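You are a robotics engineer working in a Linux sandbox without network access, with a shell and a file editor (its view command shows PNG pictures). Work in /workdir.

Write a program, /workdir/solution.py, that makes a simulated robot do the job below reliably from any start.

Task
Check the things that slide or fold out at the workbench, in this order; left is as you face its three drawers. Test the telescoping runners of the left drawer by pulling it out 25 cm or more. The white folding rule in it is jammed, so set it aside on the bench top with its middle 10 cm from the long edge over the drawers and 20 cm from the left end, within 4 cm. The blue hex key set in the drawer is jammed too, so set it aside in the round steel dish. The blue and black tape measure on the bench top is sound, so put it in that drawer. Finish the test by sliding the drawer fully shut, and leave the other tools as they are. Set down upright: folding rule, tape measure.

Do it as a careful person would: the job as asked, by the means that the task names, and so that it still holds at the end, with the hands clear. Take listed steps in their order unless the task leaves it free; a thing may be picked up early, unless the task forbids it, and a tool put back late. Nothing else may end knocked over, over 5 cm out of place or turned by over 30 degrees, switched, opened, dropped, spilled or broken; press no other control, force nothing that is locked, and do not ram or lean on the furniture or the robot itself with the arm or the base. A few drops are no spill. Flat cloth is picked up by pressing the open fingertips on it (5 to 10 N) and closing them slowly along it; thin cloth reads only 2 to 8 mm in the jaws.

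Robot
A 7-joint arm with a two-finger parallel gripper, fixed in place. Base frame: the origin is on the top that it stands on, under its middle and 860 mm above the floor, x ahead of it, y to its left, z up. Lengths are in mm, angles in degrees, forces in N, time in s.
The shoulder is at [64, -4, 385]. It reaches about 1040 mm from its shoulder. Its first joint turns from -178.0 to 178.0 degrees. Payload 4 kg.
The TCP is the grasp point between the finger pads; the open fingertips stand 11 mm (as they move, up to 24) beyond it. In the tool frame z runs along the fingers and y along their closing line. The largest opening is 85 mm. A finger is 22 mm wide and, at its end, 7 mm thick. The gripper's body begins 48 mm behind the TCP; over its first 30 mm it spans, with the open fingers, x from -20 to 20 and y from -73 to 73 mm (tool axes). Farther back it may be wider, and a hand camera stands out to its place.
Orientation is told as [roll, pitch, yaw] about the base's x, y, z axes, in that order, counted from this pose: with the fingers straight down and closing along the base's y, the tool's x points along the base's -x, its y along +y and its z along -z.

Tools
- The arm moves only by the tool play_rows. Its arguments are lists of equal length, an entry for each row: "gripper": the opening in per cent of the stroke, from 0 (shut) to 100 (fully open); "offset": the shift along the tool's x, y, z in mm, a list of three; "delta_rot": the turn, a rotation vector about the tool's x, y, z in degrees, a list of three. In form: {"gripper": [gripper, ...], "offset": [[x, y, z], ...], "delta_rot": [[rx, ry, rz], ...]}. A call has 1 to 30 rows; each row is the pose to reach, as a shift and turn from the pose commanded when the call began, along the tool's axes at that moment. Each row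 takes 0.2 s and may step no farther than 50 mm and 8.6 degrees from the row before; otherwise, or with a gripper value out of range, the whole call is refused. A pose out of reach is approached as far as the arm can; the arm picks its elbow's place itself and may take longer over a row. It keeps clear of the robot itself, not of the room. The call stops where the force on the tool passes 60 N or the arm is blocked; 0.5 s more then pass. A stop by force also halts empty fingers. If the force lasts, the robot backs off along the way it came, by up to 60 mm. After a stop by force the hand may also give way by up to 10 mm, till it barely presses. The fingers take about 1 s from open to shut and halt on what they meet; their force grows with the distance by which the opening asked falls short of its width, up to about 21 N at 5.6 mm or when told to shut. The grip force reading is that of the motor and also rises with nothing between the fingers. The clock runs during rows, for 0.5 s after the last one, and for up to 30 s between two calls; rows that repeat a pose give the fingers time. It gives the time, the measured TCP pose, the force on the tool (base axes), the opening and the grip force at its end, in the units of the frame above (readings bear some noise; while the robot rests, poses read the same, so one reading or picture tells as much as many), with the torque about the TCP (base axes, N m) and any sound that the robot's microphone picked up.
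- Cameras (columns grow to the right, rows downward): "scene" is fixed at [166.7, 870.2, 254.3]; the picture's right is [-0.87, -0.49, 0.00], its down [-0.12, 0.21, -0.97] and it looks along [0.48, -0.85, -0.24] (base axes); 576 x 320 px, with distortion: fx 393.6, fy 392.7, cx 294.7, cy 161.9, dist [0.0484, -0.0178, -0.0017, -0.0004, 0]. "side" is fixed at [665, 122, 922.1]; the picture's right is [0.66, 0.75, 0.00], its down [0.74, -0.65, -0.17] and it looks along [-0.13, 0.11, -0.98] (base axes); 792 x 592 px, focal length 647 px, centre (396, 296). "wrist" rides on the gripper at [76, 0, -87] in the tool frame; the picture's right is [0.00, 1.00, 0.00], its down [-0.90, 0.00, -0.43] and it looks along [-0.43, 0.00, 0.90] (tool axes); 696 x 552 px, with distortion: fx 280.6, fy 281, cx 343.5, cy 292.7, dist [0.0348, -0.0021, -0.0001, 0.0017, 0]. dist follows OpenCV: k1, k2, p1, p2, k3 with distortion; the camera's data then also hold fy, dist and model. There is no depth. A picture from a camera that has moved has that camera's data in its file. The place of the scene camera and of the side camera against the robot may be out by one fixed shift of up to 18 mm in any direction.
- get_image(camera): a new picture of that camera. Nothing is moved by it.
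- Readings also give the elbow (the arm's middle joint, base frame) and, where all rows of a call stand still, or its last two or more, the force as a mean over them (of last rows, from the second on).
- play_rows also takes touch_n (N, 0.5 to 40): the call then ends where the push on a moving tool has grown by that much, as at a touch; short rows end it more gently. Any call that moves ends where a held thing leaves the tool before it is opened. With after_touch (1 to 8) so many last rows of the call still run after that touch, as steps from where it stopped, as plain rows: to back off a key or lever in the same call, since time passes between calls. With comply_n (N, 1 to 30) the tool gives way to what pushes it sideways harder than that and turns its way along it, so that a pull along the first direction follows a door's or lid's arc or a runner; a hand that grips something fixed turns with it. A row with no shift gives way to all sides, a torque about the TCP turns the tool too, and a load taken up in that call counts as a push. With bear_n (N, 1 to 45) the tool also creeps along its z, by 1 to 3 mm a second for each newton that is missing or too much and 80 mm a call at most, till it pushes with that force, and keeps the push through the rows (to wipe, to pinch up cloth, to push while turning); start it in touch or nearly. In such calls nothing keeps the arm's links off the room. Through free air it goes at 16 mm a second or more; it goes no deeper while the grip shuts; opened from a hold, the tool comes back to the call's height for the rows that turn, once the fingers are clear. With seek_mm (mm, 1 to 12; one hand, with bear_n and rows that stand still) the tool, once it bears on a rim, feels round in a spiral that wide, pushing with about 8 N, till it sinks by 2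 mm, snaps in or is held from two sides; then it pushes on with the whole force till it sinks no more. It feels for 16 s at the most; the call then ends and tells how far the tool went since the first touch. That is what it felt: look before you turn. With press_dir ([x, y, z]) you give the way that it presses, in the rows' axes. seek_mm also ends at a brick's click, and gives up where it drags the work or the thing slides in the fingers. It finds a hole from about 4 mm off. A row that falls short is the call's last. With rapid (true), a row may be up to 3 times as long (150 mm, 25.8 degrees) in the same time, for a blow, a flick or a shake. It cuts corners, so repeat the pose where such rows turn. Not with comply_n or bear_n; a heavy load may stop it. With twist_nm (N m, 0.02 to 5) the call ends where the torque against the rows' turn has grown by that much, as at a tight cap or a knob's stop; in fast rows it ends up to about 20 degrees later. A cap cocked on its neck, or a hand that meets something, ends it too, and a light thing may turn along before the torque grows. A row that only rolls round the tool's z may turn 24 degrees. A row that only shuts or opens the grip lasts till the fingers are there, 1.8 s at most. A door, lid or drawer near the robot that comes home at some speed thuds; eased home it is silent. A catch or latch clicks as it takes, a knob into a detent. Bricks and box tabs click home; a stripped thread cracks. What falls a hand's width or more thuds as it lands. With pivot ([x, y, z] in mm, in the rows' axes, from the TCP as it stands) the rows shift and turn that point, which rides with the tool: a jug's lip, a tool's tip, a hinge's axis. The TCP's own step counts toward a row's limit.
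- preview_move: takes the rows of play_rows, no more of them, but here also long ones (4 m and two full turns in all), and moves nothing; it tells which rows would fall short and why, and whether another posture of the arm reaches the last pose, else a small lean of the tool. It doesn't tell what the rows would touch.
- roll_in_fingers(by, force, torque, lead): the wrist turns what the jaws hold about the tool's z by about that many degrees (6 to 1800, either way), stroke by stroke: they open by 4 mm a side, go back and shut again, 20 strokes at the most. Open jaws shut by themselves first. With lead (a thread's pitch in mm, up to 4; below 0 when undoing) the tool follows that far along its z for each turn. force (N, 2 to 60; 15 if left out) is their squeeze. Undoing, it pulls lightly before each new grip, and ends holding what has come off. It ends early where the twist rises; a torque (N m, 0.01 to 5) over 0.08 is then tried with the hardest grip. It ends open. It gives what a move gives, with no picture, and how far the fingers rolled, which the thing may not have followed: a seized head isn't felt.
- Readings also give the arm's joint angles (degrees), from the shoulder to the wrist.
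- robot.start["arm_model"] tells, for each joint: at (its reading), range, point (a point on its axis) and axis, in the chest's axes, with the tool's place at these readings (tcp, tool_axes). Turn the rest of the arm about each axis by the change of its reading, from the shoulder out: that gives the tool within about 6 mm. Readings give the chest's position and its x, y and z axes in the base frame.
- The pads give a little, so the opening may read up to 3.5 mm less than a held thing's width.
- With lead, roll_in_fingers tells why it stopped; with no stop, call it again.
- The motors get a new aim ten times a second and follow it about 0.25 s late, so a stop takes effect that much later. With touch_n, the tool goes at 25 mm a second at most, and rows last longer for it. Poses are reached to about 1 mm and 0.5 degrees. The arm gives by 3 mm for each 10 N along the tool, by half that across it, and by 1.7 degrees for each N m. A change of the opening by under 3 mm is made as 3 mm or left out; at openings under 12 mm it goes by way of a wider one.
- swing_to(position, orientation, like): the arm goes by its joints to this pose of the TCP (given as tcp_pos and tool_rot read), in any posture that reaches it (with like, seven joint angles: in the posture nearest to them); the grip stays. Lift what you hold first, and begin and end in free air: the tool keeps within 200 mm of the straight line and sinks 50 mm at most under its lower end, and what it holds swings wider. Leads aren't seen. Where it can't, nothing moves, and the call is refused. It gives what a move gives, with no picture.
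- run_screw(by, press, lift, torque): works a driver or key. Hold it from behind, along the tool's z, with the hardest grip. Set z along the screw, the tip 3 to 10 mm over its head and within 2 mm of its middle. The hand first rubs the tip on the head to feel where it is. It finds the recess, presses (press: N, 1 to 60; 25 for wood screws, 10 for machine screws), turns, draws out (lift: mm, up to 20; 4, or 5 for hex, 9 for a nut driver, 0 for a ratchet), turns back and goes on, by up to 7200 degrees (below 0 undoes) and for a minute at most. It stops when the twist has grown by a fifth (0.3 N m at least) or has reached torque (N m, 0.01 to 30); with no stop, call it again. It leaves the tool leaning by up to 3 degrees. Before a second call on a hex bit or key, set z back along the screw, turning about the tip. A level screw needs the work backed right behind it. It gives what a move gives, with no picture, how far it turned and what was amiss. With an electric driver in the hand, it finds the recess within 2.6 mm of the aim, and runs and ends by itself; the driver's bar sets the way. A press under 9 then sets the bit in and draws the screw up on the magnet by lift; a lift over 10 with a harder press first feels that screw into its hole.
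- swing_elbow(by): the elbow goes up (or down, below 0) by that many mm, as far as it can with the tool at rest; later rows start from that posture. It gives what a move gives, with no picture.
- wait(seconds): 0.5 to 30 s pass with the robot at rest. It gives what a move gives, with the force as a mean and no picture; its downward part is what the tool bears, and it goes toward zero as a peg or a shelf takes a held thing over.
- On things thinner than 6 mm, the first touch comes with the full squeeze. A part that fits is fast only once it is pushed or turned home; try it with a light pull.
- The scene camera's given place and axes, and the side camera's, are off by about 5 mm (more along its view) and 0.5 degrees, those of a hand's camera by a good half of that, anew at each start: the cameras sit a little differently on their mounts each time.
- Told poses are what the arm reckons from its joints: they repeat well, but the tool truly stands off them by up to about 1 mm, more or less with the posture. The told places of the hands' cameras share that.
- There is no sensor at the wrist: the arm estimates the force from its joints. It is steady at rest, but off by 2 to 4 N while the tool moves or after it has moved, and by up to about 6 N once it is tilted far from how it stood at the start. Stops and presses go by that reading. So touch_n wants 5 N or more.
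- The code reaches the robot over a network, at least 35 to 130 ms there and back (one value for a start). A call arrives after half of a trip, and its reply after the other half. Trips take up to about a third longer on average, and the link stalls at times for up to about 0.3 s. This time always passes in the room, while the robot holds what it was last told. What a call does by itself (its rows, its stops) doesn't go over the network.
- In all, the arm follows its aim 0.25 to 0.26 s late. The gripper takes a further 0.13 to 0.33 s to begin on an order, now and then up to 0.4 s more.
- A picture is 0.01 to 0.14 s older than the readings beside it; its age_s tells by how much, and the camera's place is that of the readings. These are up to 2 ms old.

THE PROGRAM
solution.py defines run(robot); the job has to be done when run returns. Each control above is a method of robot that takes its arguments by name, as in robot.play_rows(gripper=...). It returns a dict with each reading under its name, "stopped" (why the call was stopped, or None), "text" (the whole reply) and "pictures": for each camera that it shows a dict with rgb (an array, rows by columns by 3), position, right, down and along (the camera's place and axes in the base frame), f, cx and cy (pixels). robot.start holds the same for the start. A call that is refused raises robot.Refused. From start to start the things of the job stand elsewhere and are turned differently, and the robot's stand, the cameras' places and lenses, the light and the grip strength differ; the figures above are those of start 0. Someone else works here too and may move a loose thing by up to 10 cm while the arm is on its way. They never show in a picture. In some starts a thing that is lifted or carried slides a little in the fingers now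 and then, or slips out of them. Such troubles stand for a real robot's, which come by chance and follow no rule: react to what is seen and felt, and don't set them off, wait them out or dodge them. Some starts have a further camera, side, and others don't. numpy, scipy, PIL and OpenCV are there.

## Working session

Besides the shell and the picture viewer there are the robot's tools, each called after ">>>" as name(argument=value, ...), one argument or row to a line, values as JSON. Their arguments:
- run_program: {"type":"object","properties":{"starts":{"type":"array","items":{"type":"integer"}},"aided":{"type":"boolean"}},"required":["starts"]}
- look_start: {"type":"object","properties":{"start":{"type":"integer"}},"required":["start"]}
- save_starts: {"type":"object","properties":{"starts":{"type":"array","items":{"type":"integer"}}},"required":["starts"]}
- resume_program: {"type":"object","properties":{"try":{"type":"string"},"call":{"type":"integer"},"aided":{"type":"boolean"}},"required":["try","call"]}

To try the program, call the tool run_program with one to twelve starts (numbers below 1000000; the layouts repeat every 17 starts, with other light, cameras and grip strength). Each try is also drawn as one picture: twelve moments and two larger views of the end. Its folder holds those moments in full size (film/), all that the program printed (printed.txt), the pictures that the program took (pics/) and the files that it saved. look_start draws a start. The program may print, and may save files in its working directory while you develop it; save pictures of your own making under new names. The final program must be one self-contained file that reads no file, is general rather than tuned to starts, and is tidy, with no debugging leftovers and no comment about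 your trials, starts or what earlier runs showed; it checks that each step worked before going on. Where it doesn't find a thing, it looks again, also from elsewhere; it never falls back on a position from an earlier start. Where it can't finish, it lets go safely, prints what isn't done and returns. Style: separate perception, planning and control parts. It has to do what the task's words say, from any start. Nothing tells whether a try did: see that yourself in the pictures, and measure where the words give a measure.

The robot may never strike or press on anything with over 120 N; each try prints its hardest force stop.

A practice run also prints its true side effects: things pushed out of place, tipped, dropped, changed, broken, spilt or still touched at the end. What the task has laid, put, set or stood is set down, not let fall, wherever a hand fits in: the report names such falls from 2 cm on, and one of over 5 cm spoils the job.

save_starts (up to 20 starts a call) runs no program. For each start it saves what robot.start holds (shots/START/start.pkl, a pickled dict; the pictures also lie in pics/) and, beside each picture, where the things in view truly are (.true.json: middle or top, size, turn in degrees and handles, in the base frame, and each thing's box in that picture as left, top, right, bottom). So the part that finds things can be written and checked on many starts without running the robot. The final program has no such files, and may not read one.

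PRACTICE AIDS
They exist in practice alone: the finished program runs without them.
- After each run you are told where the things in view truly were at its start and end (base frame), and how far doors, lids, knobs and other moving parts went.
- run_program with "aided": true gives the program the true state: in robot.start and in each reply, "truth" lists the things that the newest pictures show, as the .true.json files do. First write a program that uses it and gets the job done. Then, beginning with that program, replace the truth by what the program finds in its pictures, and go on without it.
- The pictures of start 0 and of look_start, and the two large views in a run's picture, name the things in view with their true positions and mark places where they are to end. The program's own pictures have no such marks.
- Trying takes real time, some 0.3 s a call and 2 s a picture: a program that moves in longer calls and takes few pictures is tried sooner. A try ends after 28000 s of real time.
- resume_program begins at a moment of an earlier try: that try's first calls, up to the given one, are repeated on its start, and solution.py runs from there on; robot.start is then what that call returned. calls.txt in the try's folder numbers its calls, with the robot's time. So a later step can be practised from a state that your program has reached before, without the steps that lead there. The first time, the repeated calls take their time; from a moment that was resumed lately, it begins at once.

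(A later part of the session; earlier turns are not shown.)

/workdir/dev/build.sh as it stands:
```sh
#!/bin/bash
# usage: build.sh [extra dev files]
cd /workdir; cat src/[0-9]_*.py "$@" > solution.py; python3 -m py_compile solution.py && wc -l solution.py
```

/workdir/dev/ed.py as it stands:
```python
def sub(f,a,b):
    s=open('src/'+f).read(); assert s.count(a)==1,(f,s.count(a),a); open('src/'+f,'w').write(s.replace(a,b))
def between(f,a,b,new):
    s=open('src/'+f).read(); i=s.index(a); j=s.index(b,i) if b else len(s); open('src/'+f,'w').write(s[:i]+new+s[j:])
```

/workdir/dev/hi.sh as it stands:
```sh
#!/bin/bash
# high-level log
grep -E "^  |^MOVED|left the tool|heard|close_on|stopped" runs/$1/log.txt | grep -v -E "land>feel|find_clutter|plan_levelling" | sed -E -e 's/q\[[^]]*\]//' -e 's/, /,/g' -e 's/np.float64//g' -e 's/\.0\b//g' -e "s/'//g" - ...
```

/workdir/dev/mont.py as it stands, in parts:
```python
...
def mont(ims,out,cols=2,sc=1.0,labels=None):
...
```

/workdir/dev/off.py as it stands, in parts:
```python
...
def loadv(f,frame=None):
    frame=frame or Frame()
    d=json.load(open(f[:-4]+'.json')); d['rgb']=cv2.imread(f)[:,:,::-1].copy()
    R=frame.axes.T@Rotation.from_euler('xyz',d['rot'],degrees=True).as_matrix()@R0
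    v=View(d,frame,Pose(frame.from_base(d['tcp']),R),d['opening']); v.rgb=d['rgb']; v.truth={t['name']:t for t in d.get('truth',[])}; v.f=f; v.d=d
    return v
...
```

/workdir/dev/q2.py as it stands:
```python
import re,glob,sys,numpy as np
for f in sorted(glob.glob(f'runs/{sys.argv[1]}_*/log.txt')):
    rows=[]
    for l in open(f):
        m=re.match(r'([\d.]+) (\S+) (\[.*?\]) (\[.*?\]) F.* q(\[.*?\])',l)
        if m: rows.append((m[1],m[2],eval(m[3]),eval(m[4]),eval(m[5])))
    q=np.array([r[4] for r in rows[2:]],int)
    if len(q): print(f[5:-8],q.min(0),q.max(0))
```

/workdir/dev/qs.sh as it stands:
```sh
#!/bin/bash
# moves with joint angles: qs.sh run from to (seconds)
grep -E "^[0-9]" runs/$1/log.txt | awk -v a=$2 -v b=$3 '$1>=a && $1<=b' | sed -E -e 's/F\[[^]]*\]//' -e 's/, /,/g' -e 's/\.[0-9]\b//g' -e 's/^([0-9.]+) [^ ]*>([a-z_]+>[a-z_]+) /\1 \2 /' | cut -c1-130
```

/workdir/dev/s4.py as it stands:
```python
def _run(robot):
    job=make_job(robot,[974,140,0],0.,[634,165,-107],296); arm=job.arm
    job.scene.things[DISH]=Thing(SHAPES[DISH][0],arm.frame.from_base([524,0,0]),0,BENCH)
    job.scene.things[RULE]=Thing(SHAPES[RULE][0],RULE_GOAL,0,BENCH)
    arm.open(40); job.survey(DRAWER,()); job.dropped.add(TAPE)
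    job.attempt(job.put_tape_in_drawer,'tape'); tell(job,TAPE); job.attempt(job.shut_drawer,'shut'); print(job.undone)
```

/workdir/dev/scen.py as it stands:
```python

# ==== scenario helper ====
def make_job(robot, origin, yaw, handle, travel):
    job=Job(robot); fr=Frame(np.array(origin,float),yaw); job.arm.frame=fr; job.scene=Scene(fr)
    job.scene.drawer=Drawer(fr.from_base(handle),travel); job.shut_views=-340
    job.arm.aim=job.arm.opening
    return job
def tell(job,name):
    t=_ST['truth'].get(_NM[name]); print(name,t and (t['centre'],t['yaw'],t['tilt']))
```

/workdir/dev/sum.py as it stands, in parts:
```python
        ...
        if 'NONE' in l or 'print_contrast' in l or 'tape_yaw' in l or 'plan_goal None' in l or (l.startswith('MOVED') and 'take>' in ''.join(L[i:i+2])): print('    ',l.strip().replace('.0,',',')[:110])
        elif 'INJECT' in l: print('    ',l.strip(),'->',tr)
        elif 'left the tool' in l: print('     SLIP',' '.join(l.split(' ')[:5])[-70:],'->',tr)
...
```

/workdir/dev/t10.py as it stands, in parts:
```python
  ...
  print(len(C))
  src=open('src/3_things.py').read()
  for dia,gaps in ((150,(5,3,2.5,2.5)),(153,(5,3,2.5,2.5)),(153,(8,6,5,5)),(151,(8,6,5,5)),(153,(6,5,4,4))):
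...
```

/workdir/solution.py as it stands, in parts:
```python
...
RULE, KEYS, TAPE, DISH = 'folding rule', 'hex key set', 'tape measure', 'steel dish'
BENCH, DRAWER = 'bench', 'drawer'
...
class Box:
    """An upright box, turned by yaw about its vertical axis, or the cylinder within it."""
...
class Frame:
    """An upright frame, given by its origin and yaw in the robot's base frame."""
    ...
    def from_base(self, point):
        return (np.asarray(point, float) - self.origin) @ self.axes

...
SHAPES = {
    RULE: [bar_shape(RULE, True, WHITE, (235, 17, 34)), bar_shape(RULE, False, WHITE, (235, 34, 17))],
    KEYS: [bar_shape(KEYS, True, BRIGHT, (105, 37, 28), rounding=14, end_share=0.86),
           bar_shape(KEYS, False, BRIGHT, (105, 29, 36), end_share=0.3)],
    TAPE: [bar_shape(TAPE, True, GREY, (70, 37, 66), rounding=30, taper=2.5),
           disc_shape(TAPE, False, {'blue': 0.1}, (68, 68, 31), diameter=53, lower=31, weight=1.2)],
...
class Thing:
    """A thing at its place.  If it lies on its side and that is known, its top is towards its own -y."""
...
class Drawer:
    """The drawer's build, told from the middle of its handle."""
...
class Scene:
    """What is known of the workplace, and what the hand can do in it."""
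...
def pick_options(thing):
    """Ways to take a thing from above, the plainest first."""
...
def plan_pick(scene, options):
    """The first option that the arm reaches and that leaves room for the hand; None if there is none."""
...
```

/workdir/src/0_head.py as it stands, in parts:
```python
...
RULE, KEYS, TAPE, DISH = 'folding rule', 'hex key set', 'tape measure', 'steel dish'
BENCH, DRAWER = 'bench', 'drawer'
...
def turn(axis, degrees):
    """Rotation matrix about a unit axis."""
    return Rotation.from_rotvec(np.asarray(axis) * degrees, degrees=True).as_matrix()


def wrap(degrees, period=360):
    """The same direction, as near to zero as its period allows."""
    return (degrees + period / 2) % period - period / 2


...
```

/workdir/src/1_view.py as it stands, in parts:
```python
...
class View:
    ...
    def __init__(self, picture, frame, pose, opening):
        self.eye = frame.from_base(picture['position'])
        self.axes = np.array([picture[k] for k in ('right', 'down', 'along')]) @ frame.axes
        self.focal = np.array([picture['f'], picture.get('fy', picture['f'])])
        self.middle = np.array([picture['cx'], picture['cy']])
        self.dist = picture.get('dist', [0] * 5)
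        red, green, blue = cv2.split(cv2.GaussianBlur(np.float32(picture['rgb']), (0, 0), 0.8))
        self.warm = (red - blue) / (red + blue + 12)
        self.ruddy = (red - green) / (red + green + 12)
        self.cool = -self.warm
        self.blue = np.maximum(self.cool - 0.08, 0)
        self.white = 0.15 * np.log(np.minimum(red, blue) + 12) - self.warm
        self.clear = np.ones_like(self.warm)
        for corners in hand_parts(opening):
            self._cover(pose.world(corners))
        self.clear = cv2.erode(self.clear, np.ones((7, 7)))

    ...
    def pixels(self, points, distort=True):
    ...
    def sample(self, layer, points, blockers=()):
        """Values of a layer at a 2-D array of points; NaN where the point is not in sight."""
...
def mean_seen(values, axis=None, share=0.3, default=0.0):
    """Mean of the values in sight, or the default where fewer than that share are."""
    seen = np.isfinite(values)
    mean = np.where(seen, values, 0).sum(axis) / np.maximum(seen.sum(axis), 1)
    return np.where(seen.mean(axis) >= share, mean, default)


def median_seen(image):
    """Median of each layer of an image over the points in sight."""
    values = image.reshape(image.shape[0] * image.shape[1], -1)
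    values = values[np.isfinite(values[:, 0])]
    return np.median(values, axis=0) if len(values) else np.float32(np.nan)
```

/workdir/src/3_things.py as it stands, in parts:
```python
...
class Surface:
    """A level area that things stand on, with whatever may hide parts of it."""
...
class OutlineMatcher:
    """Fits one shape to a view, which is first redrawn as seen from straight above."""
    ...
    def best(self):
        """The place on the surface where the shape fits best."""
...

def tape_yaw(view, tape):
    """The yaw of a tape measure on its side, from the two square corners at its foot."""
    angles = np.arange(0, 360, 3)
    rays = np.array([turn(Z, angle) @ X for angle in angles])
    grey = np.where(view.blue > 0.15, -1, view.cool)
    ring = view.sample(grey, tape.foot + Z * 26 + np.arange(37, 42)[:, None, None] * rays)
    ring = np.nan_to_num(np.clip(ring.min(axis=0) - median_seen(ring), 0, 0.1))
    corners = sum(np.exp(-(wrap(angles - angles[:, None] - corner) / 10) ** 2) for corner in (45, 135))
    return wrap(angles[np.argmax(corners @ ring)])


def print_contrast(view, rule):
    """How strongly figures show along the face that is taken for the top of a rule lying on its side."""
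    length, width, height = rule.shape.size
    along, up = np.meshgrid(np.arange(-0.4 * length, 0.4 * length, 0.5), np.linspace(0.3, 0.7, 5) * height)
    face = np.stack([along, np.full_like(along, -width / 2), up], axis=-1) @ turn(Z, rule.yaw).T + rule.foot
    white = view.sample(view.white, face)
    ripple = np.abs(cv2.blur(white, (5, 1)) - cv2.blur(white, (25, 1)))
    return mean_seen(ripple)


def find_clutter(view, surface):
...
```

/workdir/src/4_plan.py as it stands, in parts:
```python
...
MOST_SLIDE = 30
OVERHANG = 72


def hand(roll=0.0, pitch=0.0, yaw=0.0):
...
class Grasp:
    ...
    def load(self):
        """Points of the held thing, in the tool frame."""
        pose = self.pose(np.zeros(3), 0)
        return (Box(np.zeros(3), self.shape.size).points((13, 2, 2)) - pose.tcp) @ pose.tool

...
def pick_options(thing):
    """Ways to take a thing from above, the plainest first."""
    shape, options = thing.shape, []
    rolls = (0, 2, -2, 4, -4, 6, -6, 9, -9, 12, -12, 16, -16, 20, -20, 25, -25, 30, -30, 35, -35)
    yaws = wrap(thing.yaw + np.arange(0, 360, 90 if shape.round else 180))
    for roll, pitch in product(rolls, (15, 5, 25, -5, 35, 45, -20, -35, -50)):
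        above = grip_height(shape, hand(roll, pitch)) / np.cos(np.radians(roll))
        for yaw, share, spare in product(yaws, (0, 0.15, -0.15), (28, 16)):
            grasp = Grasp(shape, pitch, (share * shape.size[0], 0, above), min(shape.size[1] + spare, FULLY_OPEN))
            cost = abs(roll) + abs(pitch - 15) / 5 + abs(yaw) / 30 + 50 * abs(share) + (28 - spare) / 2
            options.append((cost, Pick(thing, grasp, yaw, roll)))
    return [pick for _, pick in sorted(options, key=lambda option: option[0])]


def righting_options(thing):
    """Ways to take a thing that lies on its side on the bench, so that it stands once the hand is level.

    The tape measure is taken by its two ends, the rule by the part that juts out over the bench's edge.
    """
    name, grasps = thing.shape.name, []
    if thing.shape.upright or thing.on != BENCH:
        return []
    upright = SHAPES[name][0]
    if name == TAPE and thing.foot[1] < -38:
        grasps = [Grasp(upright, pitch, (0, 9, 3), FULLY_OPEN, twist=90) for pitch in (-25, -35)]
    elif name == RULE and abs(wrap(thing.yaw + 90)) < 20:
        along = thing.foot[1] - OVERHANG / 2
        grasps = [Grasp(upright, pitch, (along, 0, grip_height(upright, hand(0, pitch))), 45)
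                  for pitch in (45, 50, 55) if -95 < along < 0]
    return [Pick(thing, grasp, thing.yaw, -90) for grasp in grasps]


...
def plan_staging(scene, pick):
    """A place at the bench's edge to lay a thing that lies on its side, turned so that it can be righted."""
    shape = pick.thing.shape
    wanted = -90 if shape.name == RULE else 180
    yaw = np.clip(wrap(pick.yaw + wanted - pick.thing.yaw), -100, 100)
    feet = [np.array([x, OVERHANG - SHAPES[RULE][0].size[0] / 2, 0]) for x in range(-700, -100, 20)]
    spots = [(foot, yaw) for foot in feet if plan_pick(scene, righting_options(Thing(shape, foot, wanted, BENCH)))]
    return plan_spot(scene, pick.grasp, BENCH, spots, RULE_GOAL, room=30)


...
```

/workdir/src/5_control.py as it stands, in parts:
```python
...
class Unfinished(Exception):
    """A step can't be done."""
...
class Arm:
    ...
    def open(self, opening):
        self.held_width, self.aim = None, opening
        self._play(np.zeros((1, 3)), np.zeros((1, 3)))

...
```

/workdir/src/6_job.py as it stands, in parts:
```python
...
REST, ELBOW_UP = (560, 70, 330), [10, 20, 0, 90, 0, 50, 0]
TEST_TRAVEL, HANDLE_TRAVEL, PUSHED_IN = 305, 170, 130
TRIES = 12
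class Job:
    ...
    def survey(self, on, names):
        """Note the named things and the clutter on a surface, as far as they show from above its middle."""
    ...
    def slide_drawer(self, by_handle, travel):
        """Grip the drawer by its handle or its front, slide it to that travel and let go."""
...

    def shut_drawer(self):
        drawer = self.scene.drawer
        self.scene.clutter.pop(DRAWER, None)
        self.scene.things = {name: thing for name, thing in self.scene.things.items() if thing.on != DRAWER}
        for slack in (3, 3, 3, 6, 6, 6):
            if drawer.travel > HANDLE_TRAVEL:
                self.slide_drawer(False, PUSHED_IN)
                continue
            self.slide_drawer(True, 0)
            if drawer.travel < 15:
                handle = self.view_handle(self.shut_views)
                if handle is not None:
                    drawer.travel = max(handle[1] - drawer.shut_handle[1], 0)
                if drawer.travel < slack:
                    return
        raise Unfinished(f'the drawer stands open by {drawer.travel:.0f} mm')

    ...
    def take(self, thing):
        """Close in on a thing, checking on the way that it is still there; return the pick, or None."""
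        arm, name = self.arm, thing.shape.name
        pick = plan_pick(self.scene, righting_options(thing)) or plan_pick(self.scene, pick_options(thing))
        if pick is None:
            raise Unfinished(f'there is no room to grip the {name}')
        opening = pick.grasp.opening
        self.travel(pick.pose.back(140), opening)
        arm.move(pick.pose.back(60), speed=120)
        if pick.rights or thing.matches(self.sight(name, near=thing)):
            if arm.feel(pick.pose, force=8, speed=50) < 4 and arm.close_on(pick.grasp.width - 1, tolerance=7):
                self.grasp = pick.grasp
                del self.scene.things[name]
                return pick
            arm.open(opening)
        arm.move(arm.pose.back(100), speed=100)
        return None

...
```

>>> resume_program(
  try="018_start21",
  call=124,
  aided=true,
)

```text
start 21: the program ran to its end; ended at 276 s after 57 calls; force stops 0; side effects: tape tipped; tape was dropped, not set down; tape measure was let fall 27 cm into its place; picture: runs/023_start21/film.png
truly, at the start (base frame, mm): left bench drawer middle [630.0, -66.0, -130.0], slid to 0.0 (shut 0.0, open 330.0); steel parts dish middle [520.0, 0.0, 21.0], turned 180.0 degrees; tape measure middle [680.0, -80.0, 33.0], turned 180.0 degrees; marking pencil middle [481.0, -300.0, 4.0], turned 176.0 degrees; drill chuck middle [519.0, -442.0, 165.0], turned to 0.0 degrees (shut 0.0, open 360.0); drill direction switch middle [617.0, -424.0, 140.0], slid to 0.0 (shut 0.0, open 8.0); short perch rail middle [260.0, -185.0, 19.0], turned -179.0 degrees; drill trigger middle [588.0, -432.0, 121.0], slid to -0.0 (shut 0.0, open 8.0); cordless drill middle [604.0, -430.0, 96.0], turned -172.0 degrees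; perch foot with nails middle [760.0, -280.0, 34.0], turned -90.0 degrees; sanding block middle [270.0, -335.0, 15.0], turned 174.0 degrees
truly, at the end (base frame, mm): left bench drawer middle [630.0, -66.0, -130.0], slid to 0.0 (shut 0.0, open 330.0); folding rule middle [768.0, 38.0, 17.0], turned -180.0 degrees; hex key set middle [518.0, -1.0, 28.0], turned -180.0 degrees; steel parts dish middle [520.0, 0.0, 21.0], turned 180.0 degrees; tape measure middle [586.0, -176.0, -145.0], turned 145.0 degrees; pliers middle [719.0, -73.0, -153.0], turned 180.0 degrees
truly, parts that move: left bench drawer slides from 0 (shut) to 330 (open) mm: 0 at the start, 0 to 295.7 on the way, 0 at the end; drill chuck turns from 0 (shut) to 360 (open) degrees: 0 at the start, 0 to 0 on the way, 0 at the end; drill direction switch slides from 0 (shut) to 8 (open) mm: 0 at the start, 0 to 0 on the way, 0 at the end; drill trigger slides from 0 (shut) to 8 (open) mm: -0 at the start, -0 to -0 on the way, -0 at the end; right nail slides from 0 (shut) to 24 (open) mm: 0 at the start, 0 to 0 on the way, 0 at the end; left nail slides from 0 (shut) to 24 (open) mm: 0 at the start, 0 to 0 on the way, 0 at the end
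tape measure ([586.0, 120.0, -145.0], 145.0, 90)
{'tape': Unfinished('there is no room to grip the tape measure')}
slips 0 pics 10 []
```

```bash
cd /workdir; dev/hi.sh 023_start21; grep -c SHORT runs/023_start21/log.txt; python3 dev/q2.py 023
```

```text
  tape measure NONE true ([586,120,-145],145,90)
  tape measure on drawer up=True [593,134,-126] yaw -44 score 0.69 true ([586,120,-145],145,90) ERR 16
  tape measure on drawer up=False [589,116,-144] yaw 0 score 1.17 true ([586,120,-145],145,90) ERR 5
  tape_yaw -30
  plan_pick None
  plan_pick None
218.3 close_on>open [523.8,415.2,-47.9] [-0.5,14.8,179.9] F[2.8,2.7,-0.6] op 18   
232.7 close_on>open [604.3,298.4,-105.6] [49.8,32.7,-147] F[1.1,-0.5,3] op 10.1   
241.1 slide_drawer>feel [604.1,169.5,-106.2] [56.4,29,-143.4] F[5.9,-0.7,0.4] op 10.1  stopped in row 27 TOUCH
  find_handle [633.8,169,-106]
258.8 close_on>open [603.3,170.2,-105.7] [56.4,28.7,-143.9] F[-0.6,-1.5,2.1] op 10.1   
  find_handle [635.2,166.2,-107.4]
0
023_start21 [-16  24 -12  53   5 -12 -71] [ 88 110  56 118  16  66  -2]
```

```bash
cd /workdir; dev/build.sh; cat > dev/t16.py <<'E'
import sys; sys.path.insert(0,'.')
from solution import *
import time
hx=630
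for travel in (298,326):
  fr=Frame(np.array([hx+340.,140,0]),0); sc=Scene(fr); sc.drawer=Drawer(fr.from_base([hx,167,-108]),travel)
  sc.clutter[DRAWER]=[Box(np.array([-250,79.+travel-298,-149]),np.array([174,58,20.]))]
  for shape in SHAPES[TAPE]:
   for x in (-385,-250,-490):
    out=[]
    for yaw in range(0,180 if shape.upright else 90,15):
        th=Thing(shape,np.array([x,-24.+travel-298,-160]),yaw,DRAWER); p=plan_pick(sc,pick_options(th))
        out.append(p and f'{p.roll}/{p.grasp.pitch}')
    print(travel,shape.upright,x,out)
E
python3 dev/t16.py
```

```text
1267 solution.py
298 True -385 [None, None, None, None, None, '25/-35', '6/-50', '0/-50', '-9/-50', None, None, None]
298 True -250 [None, None, None, None, None, None, None, '16/-50', '-2/-50', None, None, None]
298 True -490 [None, None, None, None, None, '2/-50', None, '-30/-35', None, None, None, None]
298 False -385 ['6/-50', '0/-50', '0/-50', None, None, None]
298 False -250 [None, None, None, None, None, None]
298 False -490 [None, None, None, None, None, None]
326 True -385 [None, None, None, '35/-20', '20/-35', '2/-35', '0/-35', '0/-35', '0/-50', '9/45', '35/45', None]
326 True -250 [None, None, None, None, '30/-20', '16/-20', '6/-20', '6/-35', '0/-50', '9/45', '30/45', None]
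326 True -490 [None, None, None, '30/-35', '0/-35', '2/45', '-16/-35', '-30/-20', '30/35', '35/25', None, None]
326 False -385 ['0/-35', '0/-35', '0/-35', '9/45', '-25/35', '4/-35']
326 False -250 ['9/-20', '6/-35', '0/-35', '9/45', '35/-20', '16/-20']
326 False -490 ['-25/-20', '-25/-20', '30/35', '35/35', '-4/-35', '-16/-35']
```

```bash
cd /workdir; python3 - <<'E'
import sys; sys.path.insert(0,'dev')
from ed import *
sub('6_job.py',"TEST_TRAVEL, HANDLE_TRAVEL, PUSHED_IN = 305, 170, 130","FULL_TRAVEL, TEST_TRAVEL, HANDLE_TRAVEL, PUSHED_IN = 328, 305, 170, 130")
sub('6_job.py','''        if pick is None:
            raise Unfinished(f'there is no room to grip the {name}')
''','''        if pick is None:
            if thing.on != DRAWER or not self.widen_drawer():
                raise Unfinished(f'there is no room to grip the {name}')
            return None
''')
sub('6_job.py','''    def shut_drawer(self):''','''    def widen_drawer(self):
        """Pull the drawer out to the end of its runners, to get at its back; return whether it came any farther."""
        drawer, before = self.scene.drawer, self.scene.drawer.travel
        if before < FULL_TRAVEL - 12:
            self.slide_drawer(False, FULL_TRAVEL)
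            self.survey(DRAWER, [name for name, thing in self.scene.things.items() if thing.on == DRAWER])
        return drawer.travel > before + 5

    def shut_drawer(self):''')
E
dev/build.sh dev/hooks.py dev/scen.py dev/s4.py
```

```text
1351 solution.py
```

>>> resume_program(
  try="018_start21",
  call=124,
  aided=true,
)

```text
start 21: the program ran to its end; ended at 567 s after 218 calls; force stops 0; side effects: tape tipped; picture: runs/024_start21/film.png
truly, at the start (base frame, mm): left bench drawer middle [630.0, -66.0, -130.0], slid to 0.0 (shut 0.0, open 330.0); steel parts dish middle [520.0, 0.0, 21.0], turned 180.0 degrees; tape measure middle [680.0, -80.0, 33.0], turned 180.0 degrees; marking pencil middle [481.0, -300.0, 4.0], turned 176.0 degrees; drill chuck middle [519.0, -442.0, 165.0], turned to 0.0 degrees (shut 0.0, open 360.0); drill direction switch middle [617.0, -424.0, 140.0], slid to 0.0 (shut 0.0, open 8.0); short perch rail middle [260.0, -185.0, 19.0], turned -179.0 degrees; drill trigger middle [588.0, -432.0, 121.0], slid to -0.0 (shut 0.0, open 8.0); cordless drill middle [604.0, -430.0, 96.0], turned -172.0 degrees; perch foot with nails middle [760.0, -280.0, 34.0], turned -90.0 degrees; sanding block middle [270.0, -335.0, 15.0], turned 174.0 degrees
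truly, at the end (base frame, mm): left bench drawer middle [630.0, -66.0, -130.0], slid to -0.0 (shut 0.0, open 330.0); folding rule middle [768.0, 38.0, 17.0], turned -180.0 degrees; hex key set middle [518.0, -1.0, 28.0], turned -180.0 degrees; steel parts dish middle [520.0, 0.0, 21.0], turned 180.0 degrees; tape measure middle [392.0, 97.0, 16.0], turned 62.0 degrees; pliers middle [719.0, -73.0, -153.0], turned 180.0 degrees
truly, parts that move: left bench drawer slides from 0 (shut) to 330 (open) mm: 0 at the start, 0 to 320.5 on the way, -0 at the end; drill chuck turns from 0 (shut) to 360 (open) degrees: 0 at the start, 0 to 0 on the way, 0 at the end; drill direction switch slides from 0 (shut) to 8 (open) mm: 0 at the start, 0 to 0 on the way, 0 at the end; drill trigger slides from 0 (shut) to 8 (open) mm: -0 at the start, -0 to -0 on the way, -0 at the end; right nail slides from 0 (shut) to 24 (open) mm: 0 at the start, 0 to 0 on the way, 0 at the end; left nail slides from 0 (shut) to 24 (open) mm: 0 at the start, 0 to 0 on the way, 0 at the end; middle bench drawer slides from 0 (shut) to 330 (open) mm: 0 at the start, 0 to 0 on the way, 0 at the end
tape measure ([392.0, 97.0, 16.0], 62.0, 90)
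{'tape': Unfinished('the tape measure did not stay in the fingers or in its place')}
slips 0 pics 34 []
```

```bash
cd /workdir; dev/hi.sh 024_start21; grep -c SHORT runs/024_start21/log.txt; python3 dev/q2.py 024
```

```text
  tape measure NONE true ([586,120,-145],145,90)
  tape measure on drawer up=True [591,129,-126] yaw -35 score 0.70 true ([586,120,-145],145,90) ERR 11
  tape measure on drawer up=False [589,116,-144] yaw 0 score 1.17 true ([586,120,-145],145,90) ERR 5
  tape_yaw -33
  plan_pick None
  plan_pick None
216.3 close_on>open [523.4,415.4,-48.7] [-0.5,15.2,-179.9] F[-1.3,2.5,-1.4] op 18   
  tape measure on drawer up=True [591,152,-126] yaw -36 score 0.71 true ([586,144,-145],145,90) ERR 9
  tape measure on drawer up=False [588,142,-144] yaw 0 score 1.08 true ([586,144,-145],145,90) ERR 3
  tape measure on drawer up=False [589,143,-144] yaw 0 score 1.10 true ([586,144,-145],145,90) ERR 3
  tape_yaw -42
  plan_pick None
  plan_pick {roll: 12,yaw: -42,pitch: 45,off: [-10,0,18],op: 85}
  tape measure on drawer up=False [587,139,-144] yaw 0 score 1.12 true ([586,144,-145],145,90) ERR 5
239.7 close_on>open [583.6,151.9,-125.6] [16.8,44,149.7] F[1.7,-0.5,1.1] op 70.1   
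  plan_goal ([-580,-46,0],(-100))
  tape measure on bench up=False [396,94,16] yaw 0 score 0.84 true ([394,96,16],87,90) ERR 3
  tape_yaw -75
  plan_pick None
  plan_pick {roll: 0,yaw: -75,pitch: 15,off: [0,0,10],op: 85}
  tape measure on bench up=False [389,92,16] yaw 0 score 0.72 true ([394,96,16],87,90) ERR 6
274.1 close_on>open [395.9,94.6,25.9] [0.1,14.9,105.2] F[0.7,-0.5,0.6] op 71.3   
  plan_goal ([-580,-46,0],(-100))
  tape measure on bench up=False [392,96,16] yaw 0 score 0.86 true ([392,97,16],62,90) ERR 1
  tape_yaw -36
  plan_pick {roll: -90,yaw: -36,pitch: -25,off: [0,9,3],op: 85}
  tape measure on bench up=False [393,96,16] yaw 0 score 0.86 true ([392,97,16],62,90) ERR 2
  tape_yaw -36
  plan_pick {roll: -90,yaw: -36,pitch: -25,off: [0,9,3],op: 85}
  tape measure on bench up=False [393,95,16] yaw 0 score 0.87 true ([392,97,16],62,90) ERR 2
  tape_yaw -36
  plan_pick {roll: -90,yaw: -36,pitch: -25,off: [0,9,3],op: 85}
  tape measure on bench up=False [392,96,16] yaw 0 score 0.78 true ([392,97,16],62,90) ERR 1
  tape_yaw -36
  plan_pick {roll: -90,yaw: -36,pitch: -25,off: [0,9,3],op: 85}
  tape measure on bench up=False [392,95,16] yaw 0 score 0.76 true ([392,97,16],62,90) ERR 2
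  tape_yaw -36
  plan_pick {roll: -90,yaw: -36,pitch: -25,off: [0,9,3],op: 85}
  tape measure on bench up=False [393,95,16] yaw 0 score 0.79 true ([392,97,16],62,90) ERR 2
  tape_yaw -39
  plan_pick {roll: -90,yaw: -39,pitch: -25,off: [0,9,3],op: 85}
  tape measure on bench up=False [393,95,16] yaw 0 score 0.79 true ([392,97,16],62,90) ERR 2
  tape_yaw -42
  plan_pick {roll: -90,yaw: -42,pitch: -25,off: [0,9,3],op: 85}
  tape measure on bench up=False [393,95,16] yaw 0 score 0.75 true ([392,97,16],62,90) ERR 2
  tape_yaw -36
  plan_pick {roll: -90,yaw: -36,pitch: -25,off: [0,9,3],op: 85}
  tape measure on bench up=False [393,97,16] yaw 0 score 0.77 true ([392,97,16],62,90) ERR 1
  tape_yaw -36
  plan_pick {roll: -90,yaw: -36,pitch: -25,off: [0,9,3],op: 85}
530.7 close_on>open [524.8,440.5,-48] [0,15.1,179.9] F[-0.7,2.9,0.4] op 18   
547.5 close_on>open [603.7,300.2,-105.3] [49.7,32.6,-147.2] F[-0.4,0.3,1.7] op 10.1   
555.5 slide_drawer>feel [603.6,169.8,-105.8] [56.2,29.3,-143.4] F[1.3,0.5,0.7] op 10.1  stopped in row 25 TOUCH
  find_handle [634.8,166.4,-107.3]
18
024_start21 [ -77   -4  -82   53  -72  -37 -114] [ 92 116  65 145  41  78  64]
```

```bash
cd /workdir; grep -B1 "tape_yaw" runs/024_start21/log.txt | grep PIC | head -5 | cut -c1-60; cat dev/mont.py | head -30; cat dev/off.py | head -40; dev/qs.sh 024_start21 290 330 | awk '{print $1,$2,$3,$4,$7,$8,$NF}' | sed -E 's/(q\[[^]]*\]) +q\[.*/\1/' | head -20
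```

```text
PIC v06 ut_tape_in_drawer>bring>orient>look>look
PIC v10 ut_tape_in_drawer>bring>orient>look>look
PIC v13 ut_tape_in_drawer>bring>orient>look>look
PIC v16 ut_tape_in_drawer>bring>orient>look>look
PIC v18 ut_tape_in_drawer>bring>orient>look>look
import sys,cv2,numpy as np
def mont(ims,out,cols=2,sc=1.0,labels=None):
    ims=[cv2.imread(i) if isinstance(i,str) else i for i in ims]
    ims=[cv2.resize(i,None,fx=sc,fy=sc,interpolation=cv2.INTER_AREA if sc<1 else cv2.INTER_CUBIC) for i in ims]
    H=max(i.shape[0] for i in ims);W=max(i.shape[1] for i in ims)
    o=[]
    for k,i in enumerate(ims):
        c=np.zeros((H,W,3),np.uint8); c[:i.shape[0],:i.shape[1]]=i if i.ndim==3 else i[...,None]
        if labels: cv2.putText(c,str(labels[k]),(4,16),0,0.5,(0,0,0),3); cv2.putText(c,str(labels[k]),(4,16),0,0.5,(0,255,255),1)
        o.append(c)
    while len(o)%cols: o.append(np.zeros_like(o[0]))
    cv2.imwrite(out,np.vstack([np.hstack(o[j:j+cols]) for j in range(0,len(o),cols)]))
if __name__=='__main__':
    f=sys.argv[4:]
    mont(f,sys.argv[1],int(sys.argv[2]),float(sys.argv[3]),[x.replace('runs/','').replace('/pics','').replace('.png','') for x in f])
import sys,glob,json,os,time; sys.path.insert(0,'dev')
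from mont import mont
for f in sorted(glob.glob('src/[0-4]_*.py')): exec(compile(open(f).read(),f,'exec'))
R0=np.diag([-1.,1,-1])
def loadv(f,frame=None):
    frame=frame or Frame()
    d=json.load(open(f[:-4]+'.json')); d['rgb']=cv2.imread(f)[:,:,::-1].copy()
    R=frame.axes.T@Rotation.from_euler('xyz',d['rot'],degrees=True).as_matrix()@R0
    v=View(d,frame,Pose(frame.from_base(d['tcp']),R),d['opening']); v.rgb=d['rgb']; v.truth={t['name']:t for t in d.get('truth',[])}; v.f=f; v.d=d
    return v
def cmap(a,lo,hi):
    o=cv2.applyColorMap(np.clip((np.nan_to_num(a)-lo)/(hi-lo)*255,0,255).astype(np.uint8),cv2.COLORMAP_TURBO); o[~np.isfinite(a)]=0; return o
def hx_of(d):
    for f in sorted(glob.glob(d+'/v*.json')):
        for t in json.load(open(f)).get('truth',[]):
            if t['name']=='left bench drawer': return t['handles'][0][0]
RUNS=sorted(d for d in glob.glob('runs/*') if glob.glob(d+'/v*_survey.png') and int(d[5:8])>=6)
290 follow>move [386,100,208] [0,15,179] q[40,17,21,136,-3,13,-18]
291 follow>move [376,94,208] [0,4,-179] q[30,19,15,129,-7,28,-9]
292 follow>move [415,95,208] [0,4,-179] q[27,23,14,122,-8,31,-7]
294 follow>move [415,96,108] [-0,5,179] q[21,37,7,127,-14,11,-3]
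296 follow>move [392,70,109] [-5,19,-169] q[-14,42,-26,145,-22,-25,30] SHORT SHORT
298 unwind>move [392,68,329] [-5,19,-169] q[-3,-2,-7,128,-14,36,18]
301 unwind>move [560,71,330] [-0,45,180] q[48,15,41,130,19,-6,-31]
302 unwind>move [559,69,329] [0,44,-179] q[48,15,42,130,19,-6,-31]
303 unwind>swing [559,70,329] [0,44,-179] q[45,14,38,130,5,-5,-17]
310 follow>move [471,40,331] [-4,52,-163] q[-77,27,-80,145,-6,-18,36] SHORT SHORT
312 unwind>move [559,69,331] [-0,45,-179] q[-2,14,-19,128,-68,-15,59]
316 unwind>swing [560,70,330] [-0,45,-179] q[42,14,34,130,-3,-6,-9]
318 follow>move [374,96,330] [0,5,179] q[56,5,40,118,-2,53,-14]
319 follow>move [375,95,208] [0,4,179] q[46,21,35,130,-21,30,5]
321 follow>move [416,96,208] [-0,5,179] q[41,24,33,123,-23,33,8]
322 follow>move [414,95,109] [0,4,179] q[27,38,15,127,-36,14,19]
323 follow>move [391,69,109] [-5,19,-168] q[-18,44,-31,145,-28,-26,38] SHORT SHORT
326 unwind>move [391,69,330] [-5,19,-168] q[4,-2,-1,128,-14,36,18]
328 unwind>move [560,70,329] [-0,44,179] q[48,15,41,129,23,-5,-35]
```

```bash
cd /workdir; cat > dev/t17.py <<'E'
exec(open('dev/off.py').read())
ims=[];lab=[]
for n in ('v06','v10','v13','v16'):
    v=loadv(f'runs/024_start21/{n}.png'); t=v.truth['tape measure']; c=np.array(t['centre'],float)
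    g=np.stack(np.broadcast_arrays(c[0]+np.arange(-60,60,.4)[None,:],c[1]-np.arange(-60,60,.4)[:,None],c[2]+10),-1)
    im=cv2.remap(v.rgb[:,:,::-1].copy(),np.float32(v.pixels(g)),None,cv2.INTER_CUBIC); ims.append(im); lab.append(f"{n} yaw {t['yaw']} eye {(v.eye-c).round()}")
mont(ims,'view/a.png',4,1.0,lab)
E
python3 dev/t17.py
```

```text
(no output)
```

View /workdir/view/a.png

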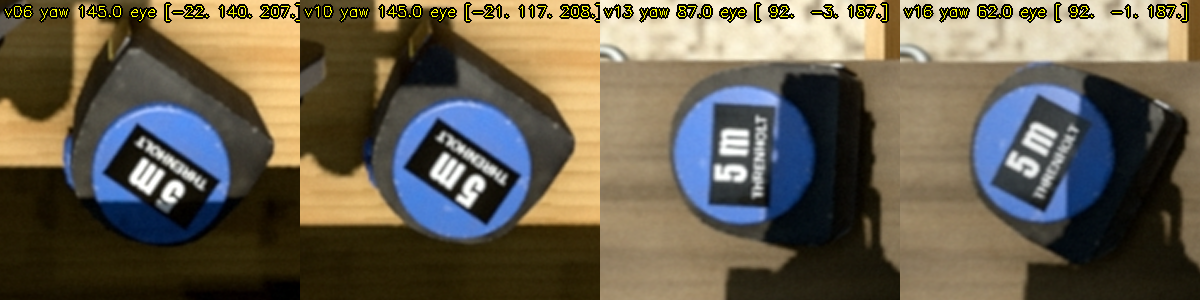

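```bash
cd /workdir; cat > dev/t18.py <<'E'
exec(open('dev/off.py').read())
import pickle
data=[];seen=set()
for f in sorted(glob.glob('runs/*/v*.json')):
    d=json.load(open(f)); t=next((t for t in d.get('truth',[]) if t['name']=='tape measure'),None)
    if not t or t.get('tilt',0)<80 or 'opening' not in d or not ('orient' in d.get('who','') or 'inspect' in d.get('who','') or 'nspect' in d.get('who','')): continue
    key=(f.split('start')[1].split('/')[0],tuple(t['centre']),tuple(np.round(np.array(d['tcp'])/20)))
    if key in seen: continue
    seen.add(key)
    v=loadv(f[:-5]+'.png'); c=np.array(t['centre'],float); z=0 if c[2]>0 else -161
    if np.linalg.norm((v.eye-c)[:2])>170: continue
    s=Surface('x',c[:2]-30,c[:2]+30,z); th=OutlineMatcher(v,SHAPES[TAPE][1],s).best()
    if th.score<0.55: print('low',f,th.score); continue
    data.append((f[:-5]+'.png',th.foot,t['yaw']))
pickle.dump(data,open('dev/flat_tapes.pkl','wb')); print(len(data))
ims=[];lab=[];last=None
for f,foot,yaw in data:
    k=(f[5:16],yaw)
    if k==last: continue
    last=k; v=loadv(f); c=foot
    g=np.stack(np.broadcast_arrays(c[0]+np.arange(-55,55,.6)[None,:],c[1]-np.arange(-55,55,.6)[:,None],c[2]+28),-1)
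    ims.append(cv2.remap(v.rgb[:,:,::-1].copy(),np.float32(v.pixels(g)),None,cv2.INTER_CUBIC)); lab.append(f"{f[5:8]}/{f[14:16]} {yaw:.0f} e{tape_yaw(v,Thing(SHAPES[TAPE][1],foot,0,'x'))}")
mont(ims,'view/a.png',7,1.0,lab)
E
python3 dev/t18.py
```

```text
low runs/018_start21/v23.json 0.0
low runs/018_start21/v32.json 0.0
low runs/018_start21/v39.json 0.23680328771471973
low runs/018_start21/v40.json 0.14715033730251448
low runs/018_start25/v28.json 0.5461854851245879
21
```

View /workdir/view/a.png

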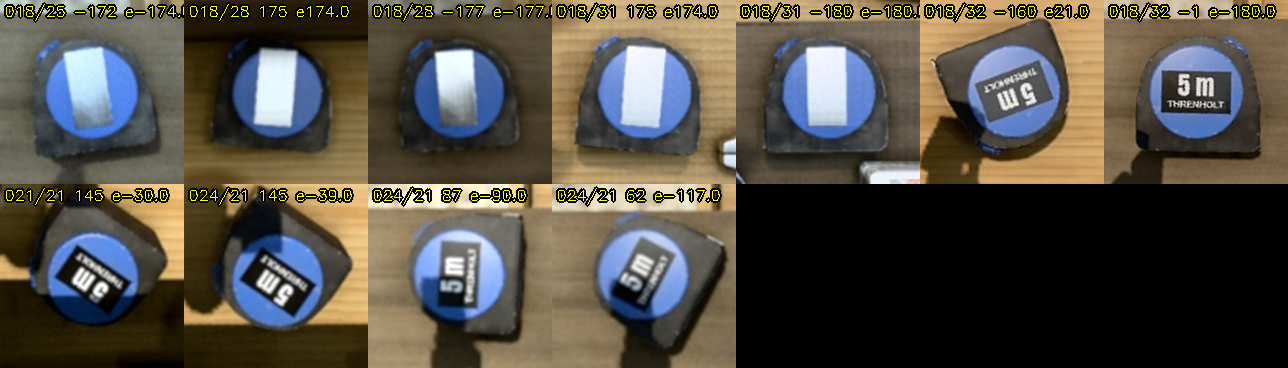

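```bash
cd /workdir; cat > dev/t19.py <<'E'
exec(open('dev/off.py').read())
import pickle
data=pickle.load(open('dev/flat_tapes.pkl','rb'))
def ty(view,foot,show=False):
    angles = np.arange(0, 360, 3)
    rays = np.array([turn(Z, angle) @ X for angle in angles])
    cool, light = np.moveaxis(view.sample(np.dstack([view.cool, view.light]), foot + Z * 28 + np.arange(37, 42)[:, None, None] * rays),-1,0)
    grey = np.clip(cool - median_seen(cool), 0, 0.15) * (light < median_seen(light) + 0.7)
    ring = np.nan_to_num(grey.min(axis=0))
    bump=lambda w: sum(np.exp(-(wrap(angles - angles[:, None] - corner) / w) ** 2)/w for corner in (45, 135))
    s=(bump(10)-0.7*bump(25))@ring
    b=angles[np.argmax(s)]
    return wrap(b), s[np.abs(wrap(angles-b))>40].max()/s.max()
for f,foot,yaw in data:
    v=loadv(f); v.light=(v.white+v.warm)/0.15; want=yaw if f[5:16] in('018_start25','018_start28','018_start31') else yaw-180
    o=[]
    for d in ([0,0],[2,0],[-2,0],[0,2],[0,-2]):
        e,r=ty(v,foot+[*d,0]); o.append(round(wrap(e-want)))
        if d==[0,0]: r0=r
    print(f[5:-4],round(wrap(tape_yaw(v,Thing(SHAPES[TAPE][1],foot,0,'x'))-want)),o,round(r0,2))
E
python3 dev/t19.py
```

```text
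018_start25/v43 -2 [1, -92, 1, 1, -98] 0.57
018_start25/v45 1 [-2, -92, 1, -2, -95] 0.81
018_start25/v46 1 [1, -92, 1, 1, -98] 0.98
018_start28/v25 -1 [-4, -7, -7, 5, -4] 0.55
018_start28/v28 0 [0, 0, 3, 0, -96] 0.52
018_start28/v30 0 [0, -93, 3, 0, -96] 0.57
018_start31/v23 -1 [-1, -4, -1, -4, -1] 0.52
018_start31/v24 -1 [-1, -4, -1, -4, -1] 0.52
018_start31/v26 0 [0, -87, 0, 0, -93] 0.54
018_start31/v27 0 [-3, -87, 0, 3, -93] 0.52
018_start32/v26 1 [1, 4, 1, 1, 1] 0.5
018_start32/v29 1 [1, -2, 91, 1, 97] 0.65
018_start32/v31 1 [1, 1, 91, 4, 97] 0.66
021_start21/v05 5 [41, 158, 35, 38, 44] 0.99
021_start21/v06 5 [-97, -94, -100, -100, -94] 0.94
024_start21/v08 -4 [95, -1, -1, 95, 2] 1.0
024_start21/v10 -7 [-1, 2, -4, -4, 2] 0.7
024_start21/v12 3 [3, 0, 6, 0, 3] 0.53
024_start21/v13 42 [0, 0, 0, 0, 3] 0.52
024_start21/v15 1 [4, 1, 7, -2, 85] 0.63
024_start21/v16 82 [4, 4, 7, 1, 10] 0.57
```

```bash
cd /workdir; cat > dev/t19.py <<'E'
exec(open('dev/off.py').read())
import pickle
data=pickle.load(open('dev/flat_tapes.pkl','rb'))
def ty(view,foot,show=False):
    def polar(layer, radii, angles, z):
        rays = np.array([turn(Z, angle) @ X for angle in angles])
        return view.sample(layer, foot + Z * z + radii[:, None, None] * rays)
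    angles = np.arange(0, 360, 3)
    disc = polar(view.tint, np.arange(13, 20), angles, 31)
    blue = mean_seen(np.minimum(disc, 0.5 * np.nanmax(disc)), axis=0)
    axis = np.degrees(np.angle(blue @ np.exp(2j * np.radians(angles)))) / 2
    cool, light = np.moveaxis(polar(np.dstack([view.cool, view.light]), np.arange(38, 43), axis + angles, 28),-1,0)
    grey = np.clip(cool - median_seen(cool), 0, 0.15) * (light < median_seen(light) + 0.7)
    ring = np.nan_to_num(grey.min(axis=0))
    c=np.array([ring[np.abs(wrap(angles - corner)) < 7].mean() for corner in (45,135,225,315)])
    s=c+np.roll(c,-1)
    return wrap(axis+90*np.argmax(s)), c
for f,foot,yaw in data:
    v=loadv(f); v.light=(v.white+v.warm)/0.15; v.tint=cv2.GaussianBlur(np.float32(v.rgb[...,2])-v.rgb[...,0],(0,0),.8); want=yaw if f[5:16] in('018_start25','018_start28','018_start31') else yaw-180
    o=[]
    for d in ([0,0],[2,0],[-2,0],[0,2],[0,-2]):
        e,r=ty(v,foot+[*d,0]); o.append(round(wrap(e-want)))
        if d==[0,0]: r0=r
    print(f[5:-4],o,r0.round(2))
E
python3 dev/t19.py
```

```text
018_start25/v43 [0, 0, 0, 1, -1] [0.   0.   0.14 0.12]
018_start25/v45 [5, -79, 1, 6, 5] [0.   0.01 0.11 0.12]
018_start25/v46 [6, -78, 1, 6, 6] [0.   0.02 0.1  0.12]
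018_start28/v25 [1, 0, 1, 1, 1] [0.   0.   0.15 0.15]
018_start28/v28 [-1, -3, 1, 0, -1] [0.01 0.   0.15 0.14]
018_start28/v30 [1, -1, 2, 1, 1] [0.   0.   0.15 0.15]
018_start31/v23 [2, 4, 0, 2, 2] [0.   0.   0.15 0.15]
018_start31/v24 [2, 5, 0, 2, 2] [0.   0.   0.15 0.15]
018_start31/v26 [2, 5, 1, 3, 2] [0.   0.   0.14 0.13]
018_start31/v27 [3, 5, 1, 3, 2] [0.   0.   0.14 0.13]
018_start32/v26 [0, 0, 0, 0, 0] [0.   0.15 0.15 0.  ]
018_start32/v29 [0, 0, 0, 0, -1] [0.   0.12 0.11 0.  ]
018_start32/v31 [0, 0, -1, 0, 0] [0.   0.11 0.11 0.01]
021_start21/v05 [89, 89, 90, 90, 89] [0. 0. 0. 0.]
021_start21/v06 [-90, 90, -90, -90, 89] [0.   0.   0.   0.06]
024_start21/v08 [90, 90, 90, 89, 90] [0.15 0.   0.   0.  ]
024_start21/v10 [0, 0, 90, 0, 0] [0.15 0.   0.   0.06]
024_start21/v12 [1, 2, 0, 1, 1] [0.15 0.   0.   0.14]
024_start21/v13 [0, 0, 0, -1, 1] [0.15 0.   0.   0.15]
024_start21/v15 [-1, 0, -2, -1, 0] [0.14 0.02 0.   0.13]
024_start21/v16 [1, 0, 1, 1, 1] [0.14 0.01 0.   0.15]
```

```bash
cd /workdir; cat > /tmp/e.py <<'E'
import sys; sys.path.insert(0,'dev')
from ed import *
sub('1_view.py','''        self.white = 0.15 * np.log(np.minimum(red, blue) + 12) - self.warm
''','''        self.tint = blue - red
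        self.light = np.log(np.minimum(red, blue) + 12)
        self.white = 0.15 * self.light - self.warm
''')
between('3_things.py',"def tape_yaw(view, tape):","def print_contrast(",'''def tape_yaw(view, tape):
    """The yaw of a tape measure on its side.

    The oblong label or clip on its blue disc gives its axes, and its two square corners show where its foot is.
    """
    angles = np.arange(0, 360, 3)

    def rings(layer, radii, start=0.0):
        rays = np.array([turn(Z, start + angle) @ X for angle in angles])
        return view.sample(layer, tape.foot + Z * 29 + np.array(radii)[:, None, None] * rays)

    tint = np.nan_to_num(rings(view.tint, range(13, 20)))
    blue = np.minimum(tint, tint.max() / 2).mean(axis=0)
    axis = np.angle(blue @ np.exp(2j * np.radians(angles)), deg=True) / 2
    cool, light = (rings(layer, range(38, 43), axis) for layer in (view.cool, view.light))
    grey = np.clip(cool - median_seen(cool), 0, 0.15) * (light < median_seen(light) + 0.7)
    corners = [np.nan_to_num(grey.min(axis=0))[np.abs(angles - corner) < 7].mean() for corner in (45, 135, 225, 315)]
    return wrap(axis + 90 * np.argmax(corners + np.roll(corners, -1)))


''')
sub('4_plan.py',"OVERHANG = 72\n","OVERHANG = 72\nSTAGED_YAW = {RULE: -90, TAPE: 180}\n")
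sub('4_plan.py','''    for roll, pitch in product(rolls, (15''','''    swing = 0 if shape.upright else STAGED_YAW.get(shape.name, thing.yaw) - thing.yaw
    for roll, pitch in product(rolls, (15''')
sub('4_plan.py','''            cost = abs(roll) + abs(pitch - 15) / 5 + abs(yaw) / 30 + 50 * abs(share) + (28 - spare) / 2
''','''            twist = max(abs(yaw), abs(wrap(yaw + swing)))
            cost = abs(roll) + abs(pitch - 15) / 5 + (twist / 50) ** 2 + 50 * abs(share) + (28 - spare) / 2
''')
sub('4_plan.py','''    if thing.shape.upright or thing.on != BENCH:
        return []
    upright = SHAPES[name][0]
    if name == TAPE and thing.foot[1] < -38:''','''    if thing.shape.upright or thing.on != BENCH or name not in STAGED_YAW:
        return []
    upright, askew = SHAPES[name][0], abs(wrap(thing.yaw - STAGED_YAW[name]))
    if name == TAPE and askew < 35 and thing.foot[1] < -38:''')
sub('4_plan.py',"abs(wrap(thing.yaw + 90)) < 20:","askew < 20:")
sub('4_plan.py',"    wanted = -90 if shape.name == RULE else 180\n","    wanted = STAGED_YAW[shape.name]\n")
sub('4_plan.py',"pick.thing.yaw), -100, 100)","pick.thing.yaw), -110, 110)")
E
python3 /tmp/e.py; cat > dev/t19.py <<'E'
exec(open('dev/off.py').read())
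import pickle
data=pickle.load(open('dev/flat_tapes.pkl','rb'))
print([round(wrap(tape_yaw(loadv(f),Thing(SHAPES[TAPE][1],foot,0,'x'))-(yaw if f[5:16] in('018_start25','018_start28','018_start31') else yaw-180))) for f,foot,yaw in data])
E
python3 dev/t19.py; dev/build.sh dev/hooks.py dev/scen.py dev/s4.py; cat dev/sum.py | grep -c SHORT; sed -i "s/        elif 'INJECT' in l/        elif 'SHORT' in l: print('     SHORT',' '.join(l.split(' ')[:8])[-90:])\n        elif 'INJECT' in l/" dev/sum.py
```

```text
[0, 5, 6, 1, -1, 1, 2, 2, 2, 2, 0, 0, 0, 90, -90, 90, 1, 1, 0, -1, 1]
1365 solution.py
0
```

>>> resume_program(
  try="018_start21",
  call=124,
  aided=true,
)

```text
start 21: the program ran to its end; ended at 302 s after 75 calls; force stops 0; side effects: tape tipped; tape was dropped, not set down; tape measure was let fall 27 cm into its place; picture: runs/025_start21/film.png
truly, at the start (base frame, mm): left bench drawer middle [630.0, -66.0, -130.0], slid to 0.0 (shut 0.0, open 330.0); steel parts dish middle [520.0, 0.0, 21.0], turned 180.0 degrees; tape measure middle [680.0, -80.0, 33.0], turned 180.0 degrees; marking pencil middle [481.0, -300.0, 4.0], turned 176.0 degrees; drill chuck middle [519.0, -442.0, 165.0], turned to 0.0 degrees (shut 0.0, open 360.0); drill direction switch middle [617.0, -424.0, 140.0], slid to 0.0 (shut 0.0, open 8.0); short perch rail middle [260.0, -185.0, 19.0], turned -179.0 degrees; drill trigger middle [588.0, -432.0, 121.0], slid to -0.0 (shut 0.0, open 8.0); cordless drill middle [604.0, -430.0, 96.0], turned -172.0 degrees; perch foot with nails middle [760.0, -280.0, 34.0], turned -90.0 degrees; sanding block middle [270.0, -335.0, 15.0], turned 174.0 degrees
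truly, at the end (base frame, mm): left bench drawer middle [630.0, -66.0, -130.0], slid to -0.0 (shut 0.0, open 330.0); folding rule middle [768.0, 38.0, 17.0], turned -180.0 degrees; hex key set middle [518.0, -1.0, 28.0], turned -180.0 degrees; steel parts dish middle [520.0, 0.0, 21.0], turned 180.0 degrees; tape measure middle [574.0, -198.0, -145.0], turned 144.0 degrees; pliers middle [719.0, -73.0, -153.0], turned 180.0 degrees
truly, parts that move: left bench drawer slides from 0 (shut) to 330 (open) mm: 0 at the start, 0 to 318.6 on the way, -0 at the end; drill chuck turns from 0 (shut) to 360 (open) degrees: 0 at the start, 0 to 0 on the way, 0 at the end; drill direction switch slides from 0 (shut) to 8 (open) mm: 0 at the start, 0 to 0 on the way, 0 at the end; drill trigger slides from 0 (shut) to 8 (open) mm: -0 at the start, -0 to -0 on the way, -0 at the end; right nail slides from 0 (shut) to 24 (open) mm: 0 at the start, 0 to 0 on the way, 0 at the end; left nail slides from 0 (shut) to 24 (open) mm: 0 at the start, 0 to 0 on the way, 0 at the end
tape measure ([574.0, 120.0, -145.0], 144.0, 90)
{'tape': Unfinished('there is no room to grip the tape measure')}
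slips 0 pics 15 []
```

```bash
cd /workdir; dev/hi.sh 025_start21 8; grep -c SHORT runs/025_start21/log.txt; python3 dev/q2.py 025
```

```text
  tape measure on drawer up=False [592,138,-144] yaw 0 score 0.72 true ([586,142,-145],145,90) ERR 7
  tape measure on drawer up=False [589,141,-144] yaw 0 score 1.07 true ([586,142,-145],145,90) ERR 3
  tape_yaw 55.03397731206982
  plan_pick None
  plan_pick {roll: 30,yaw: -35,pitch: 45,off: [-10,0,31],op: 85}
  tape measure on drawer up=False [587,136,-144] yaw 0 score 1.16 true ([586,142,-145],145,90) ERR 7
242.6 close_on>open [592.6,162.6,-108.5] [39.7,38.6,172] F[2.2,0.1,14.7] op 0   
  tape measure on drawer up=False [577,117,-144] yaw 0 score 1.15 true ([574,120,-145],144,90) ERR 4
  tape measure on drawer up=False [577,117,-144] yaw 0 score 1.17 true ([574,120,-145],144,90) ERR 4
  tape_yaw 54.02033635349005
  plan_pick None
  plan_pick None
267.9 close_on>open [524.4,438.3,-48.5] [0.1,15.3,-179.9] F[0.3,0.1,-0.1] op 18   
282.5 close_on>open [603.6,301.2,-105.6] [49.9,32.8,-146.9] F[0.6,-0.3,-0.5] op 10.1   
291.1 slide_drawer>feel [603.6,169.9,-106] [55.9,29.1,-143.6] F[0.7,-1.7,-1.9] op 10.1  stopped in row 28 TOUCH
  find_handle [634.1,168,-106.6]
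0
025_start21 [-16  24 -12  53  -4 -13 -80] [ 88 110  56 117  14  65  -2]
```

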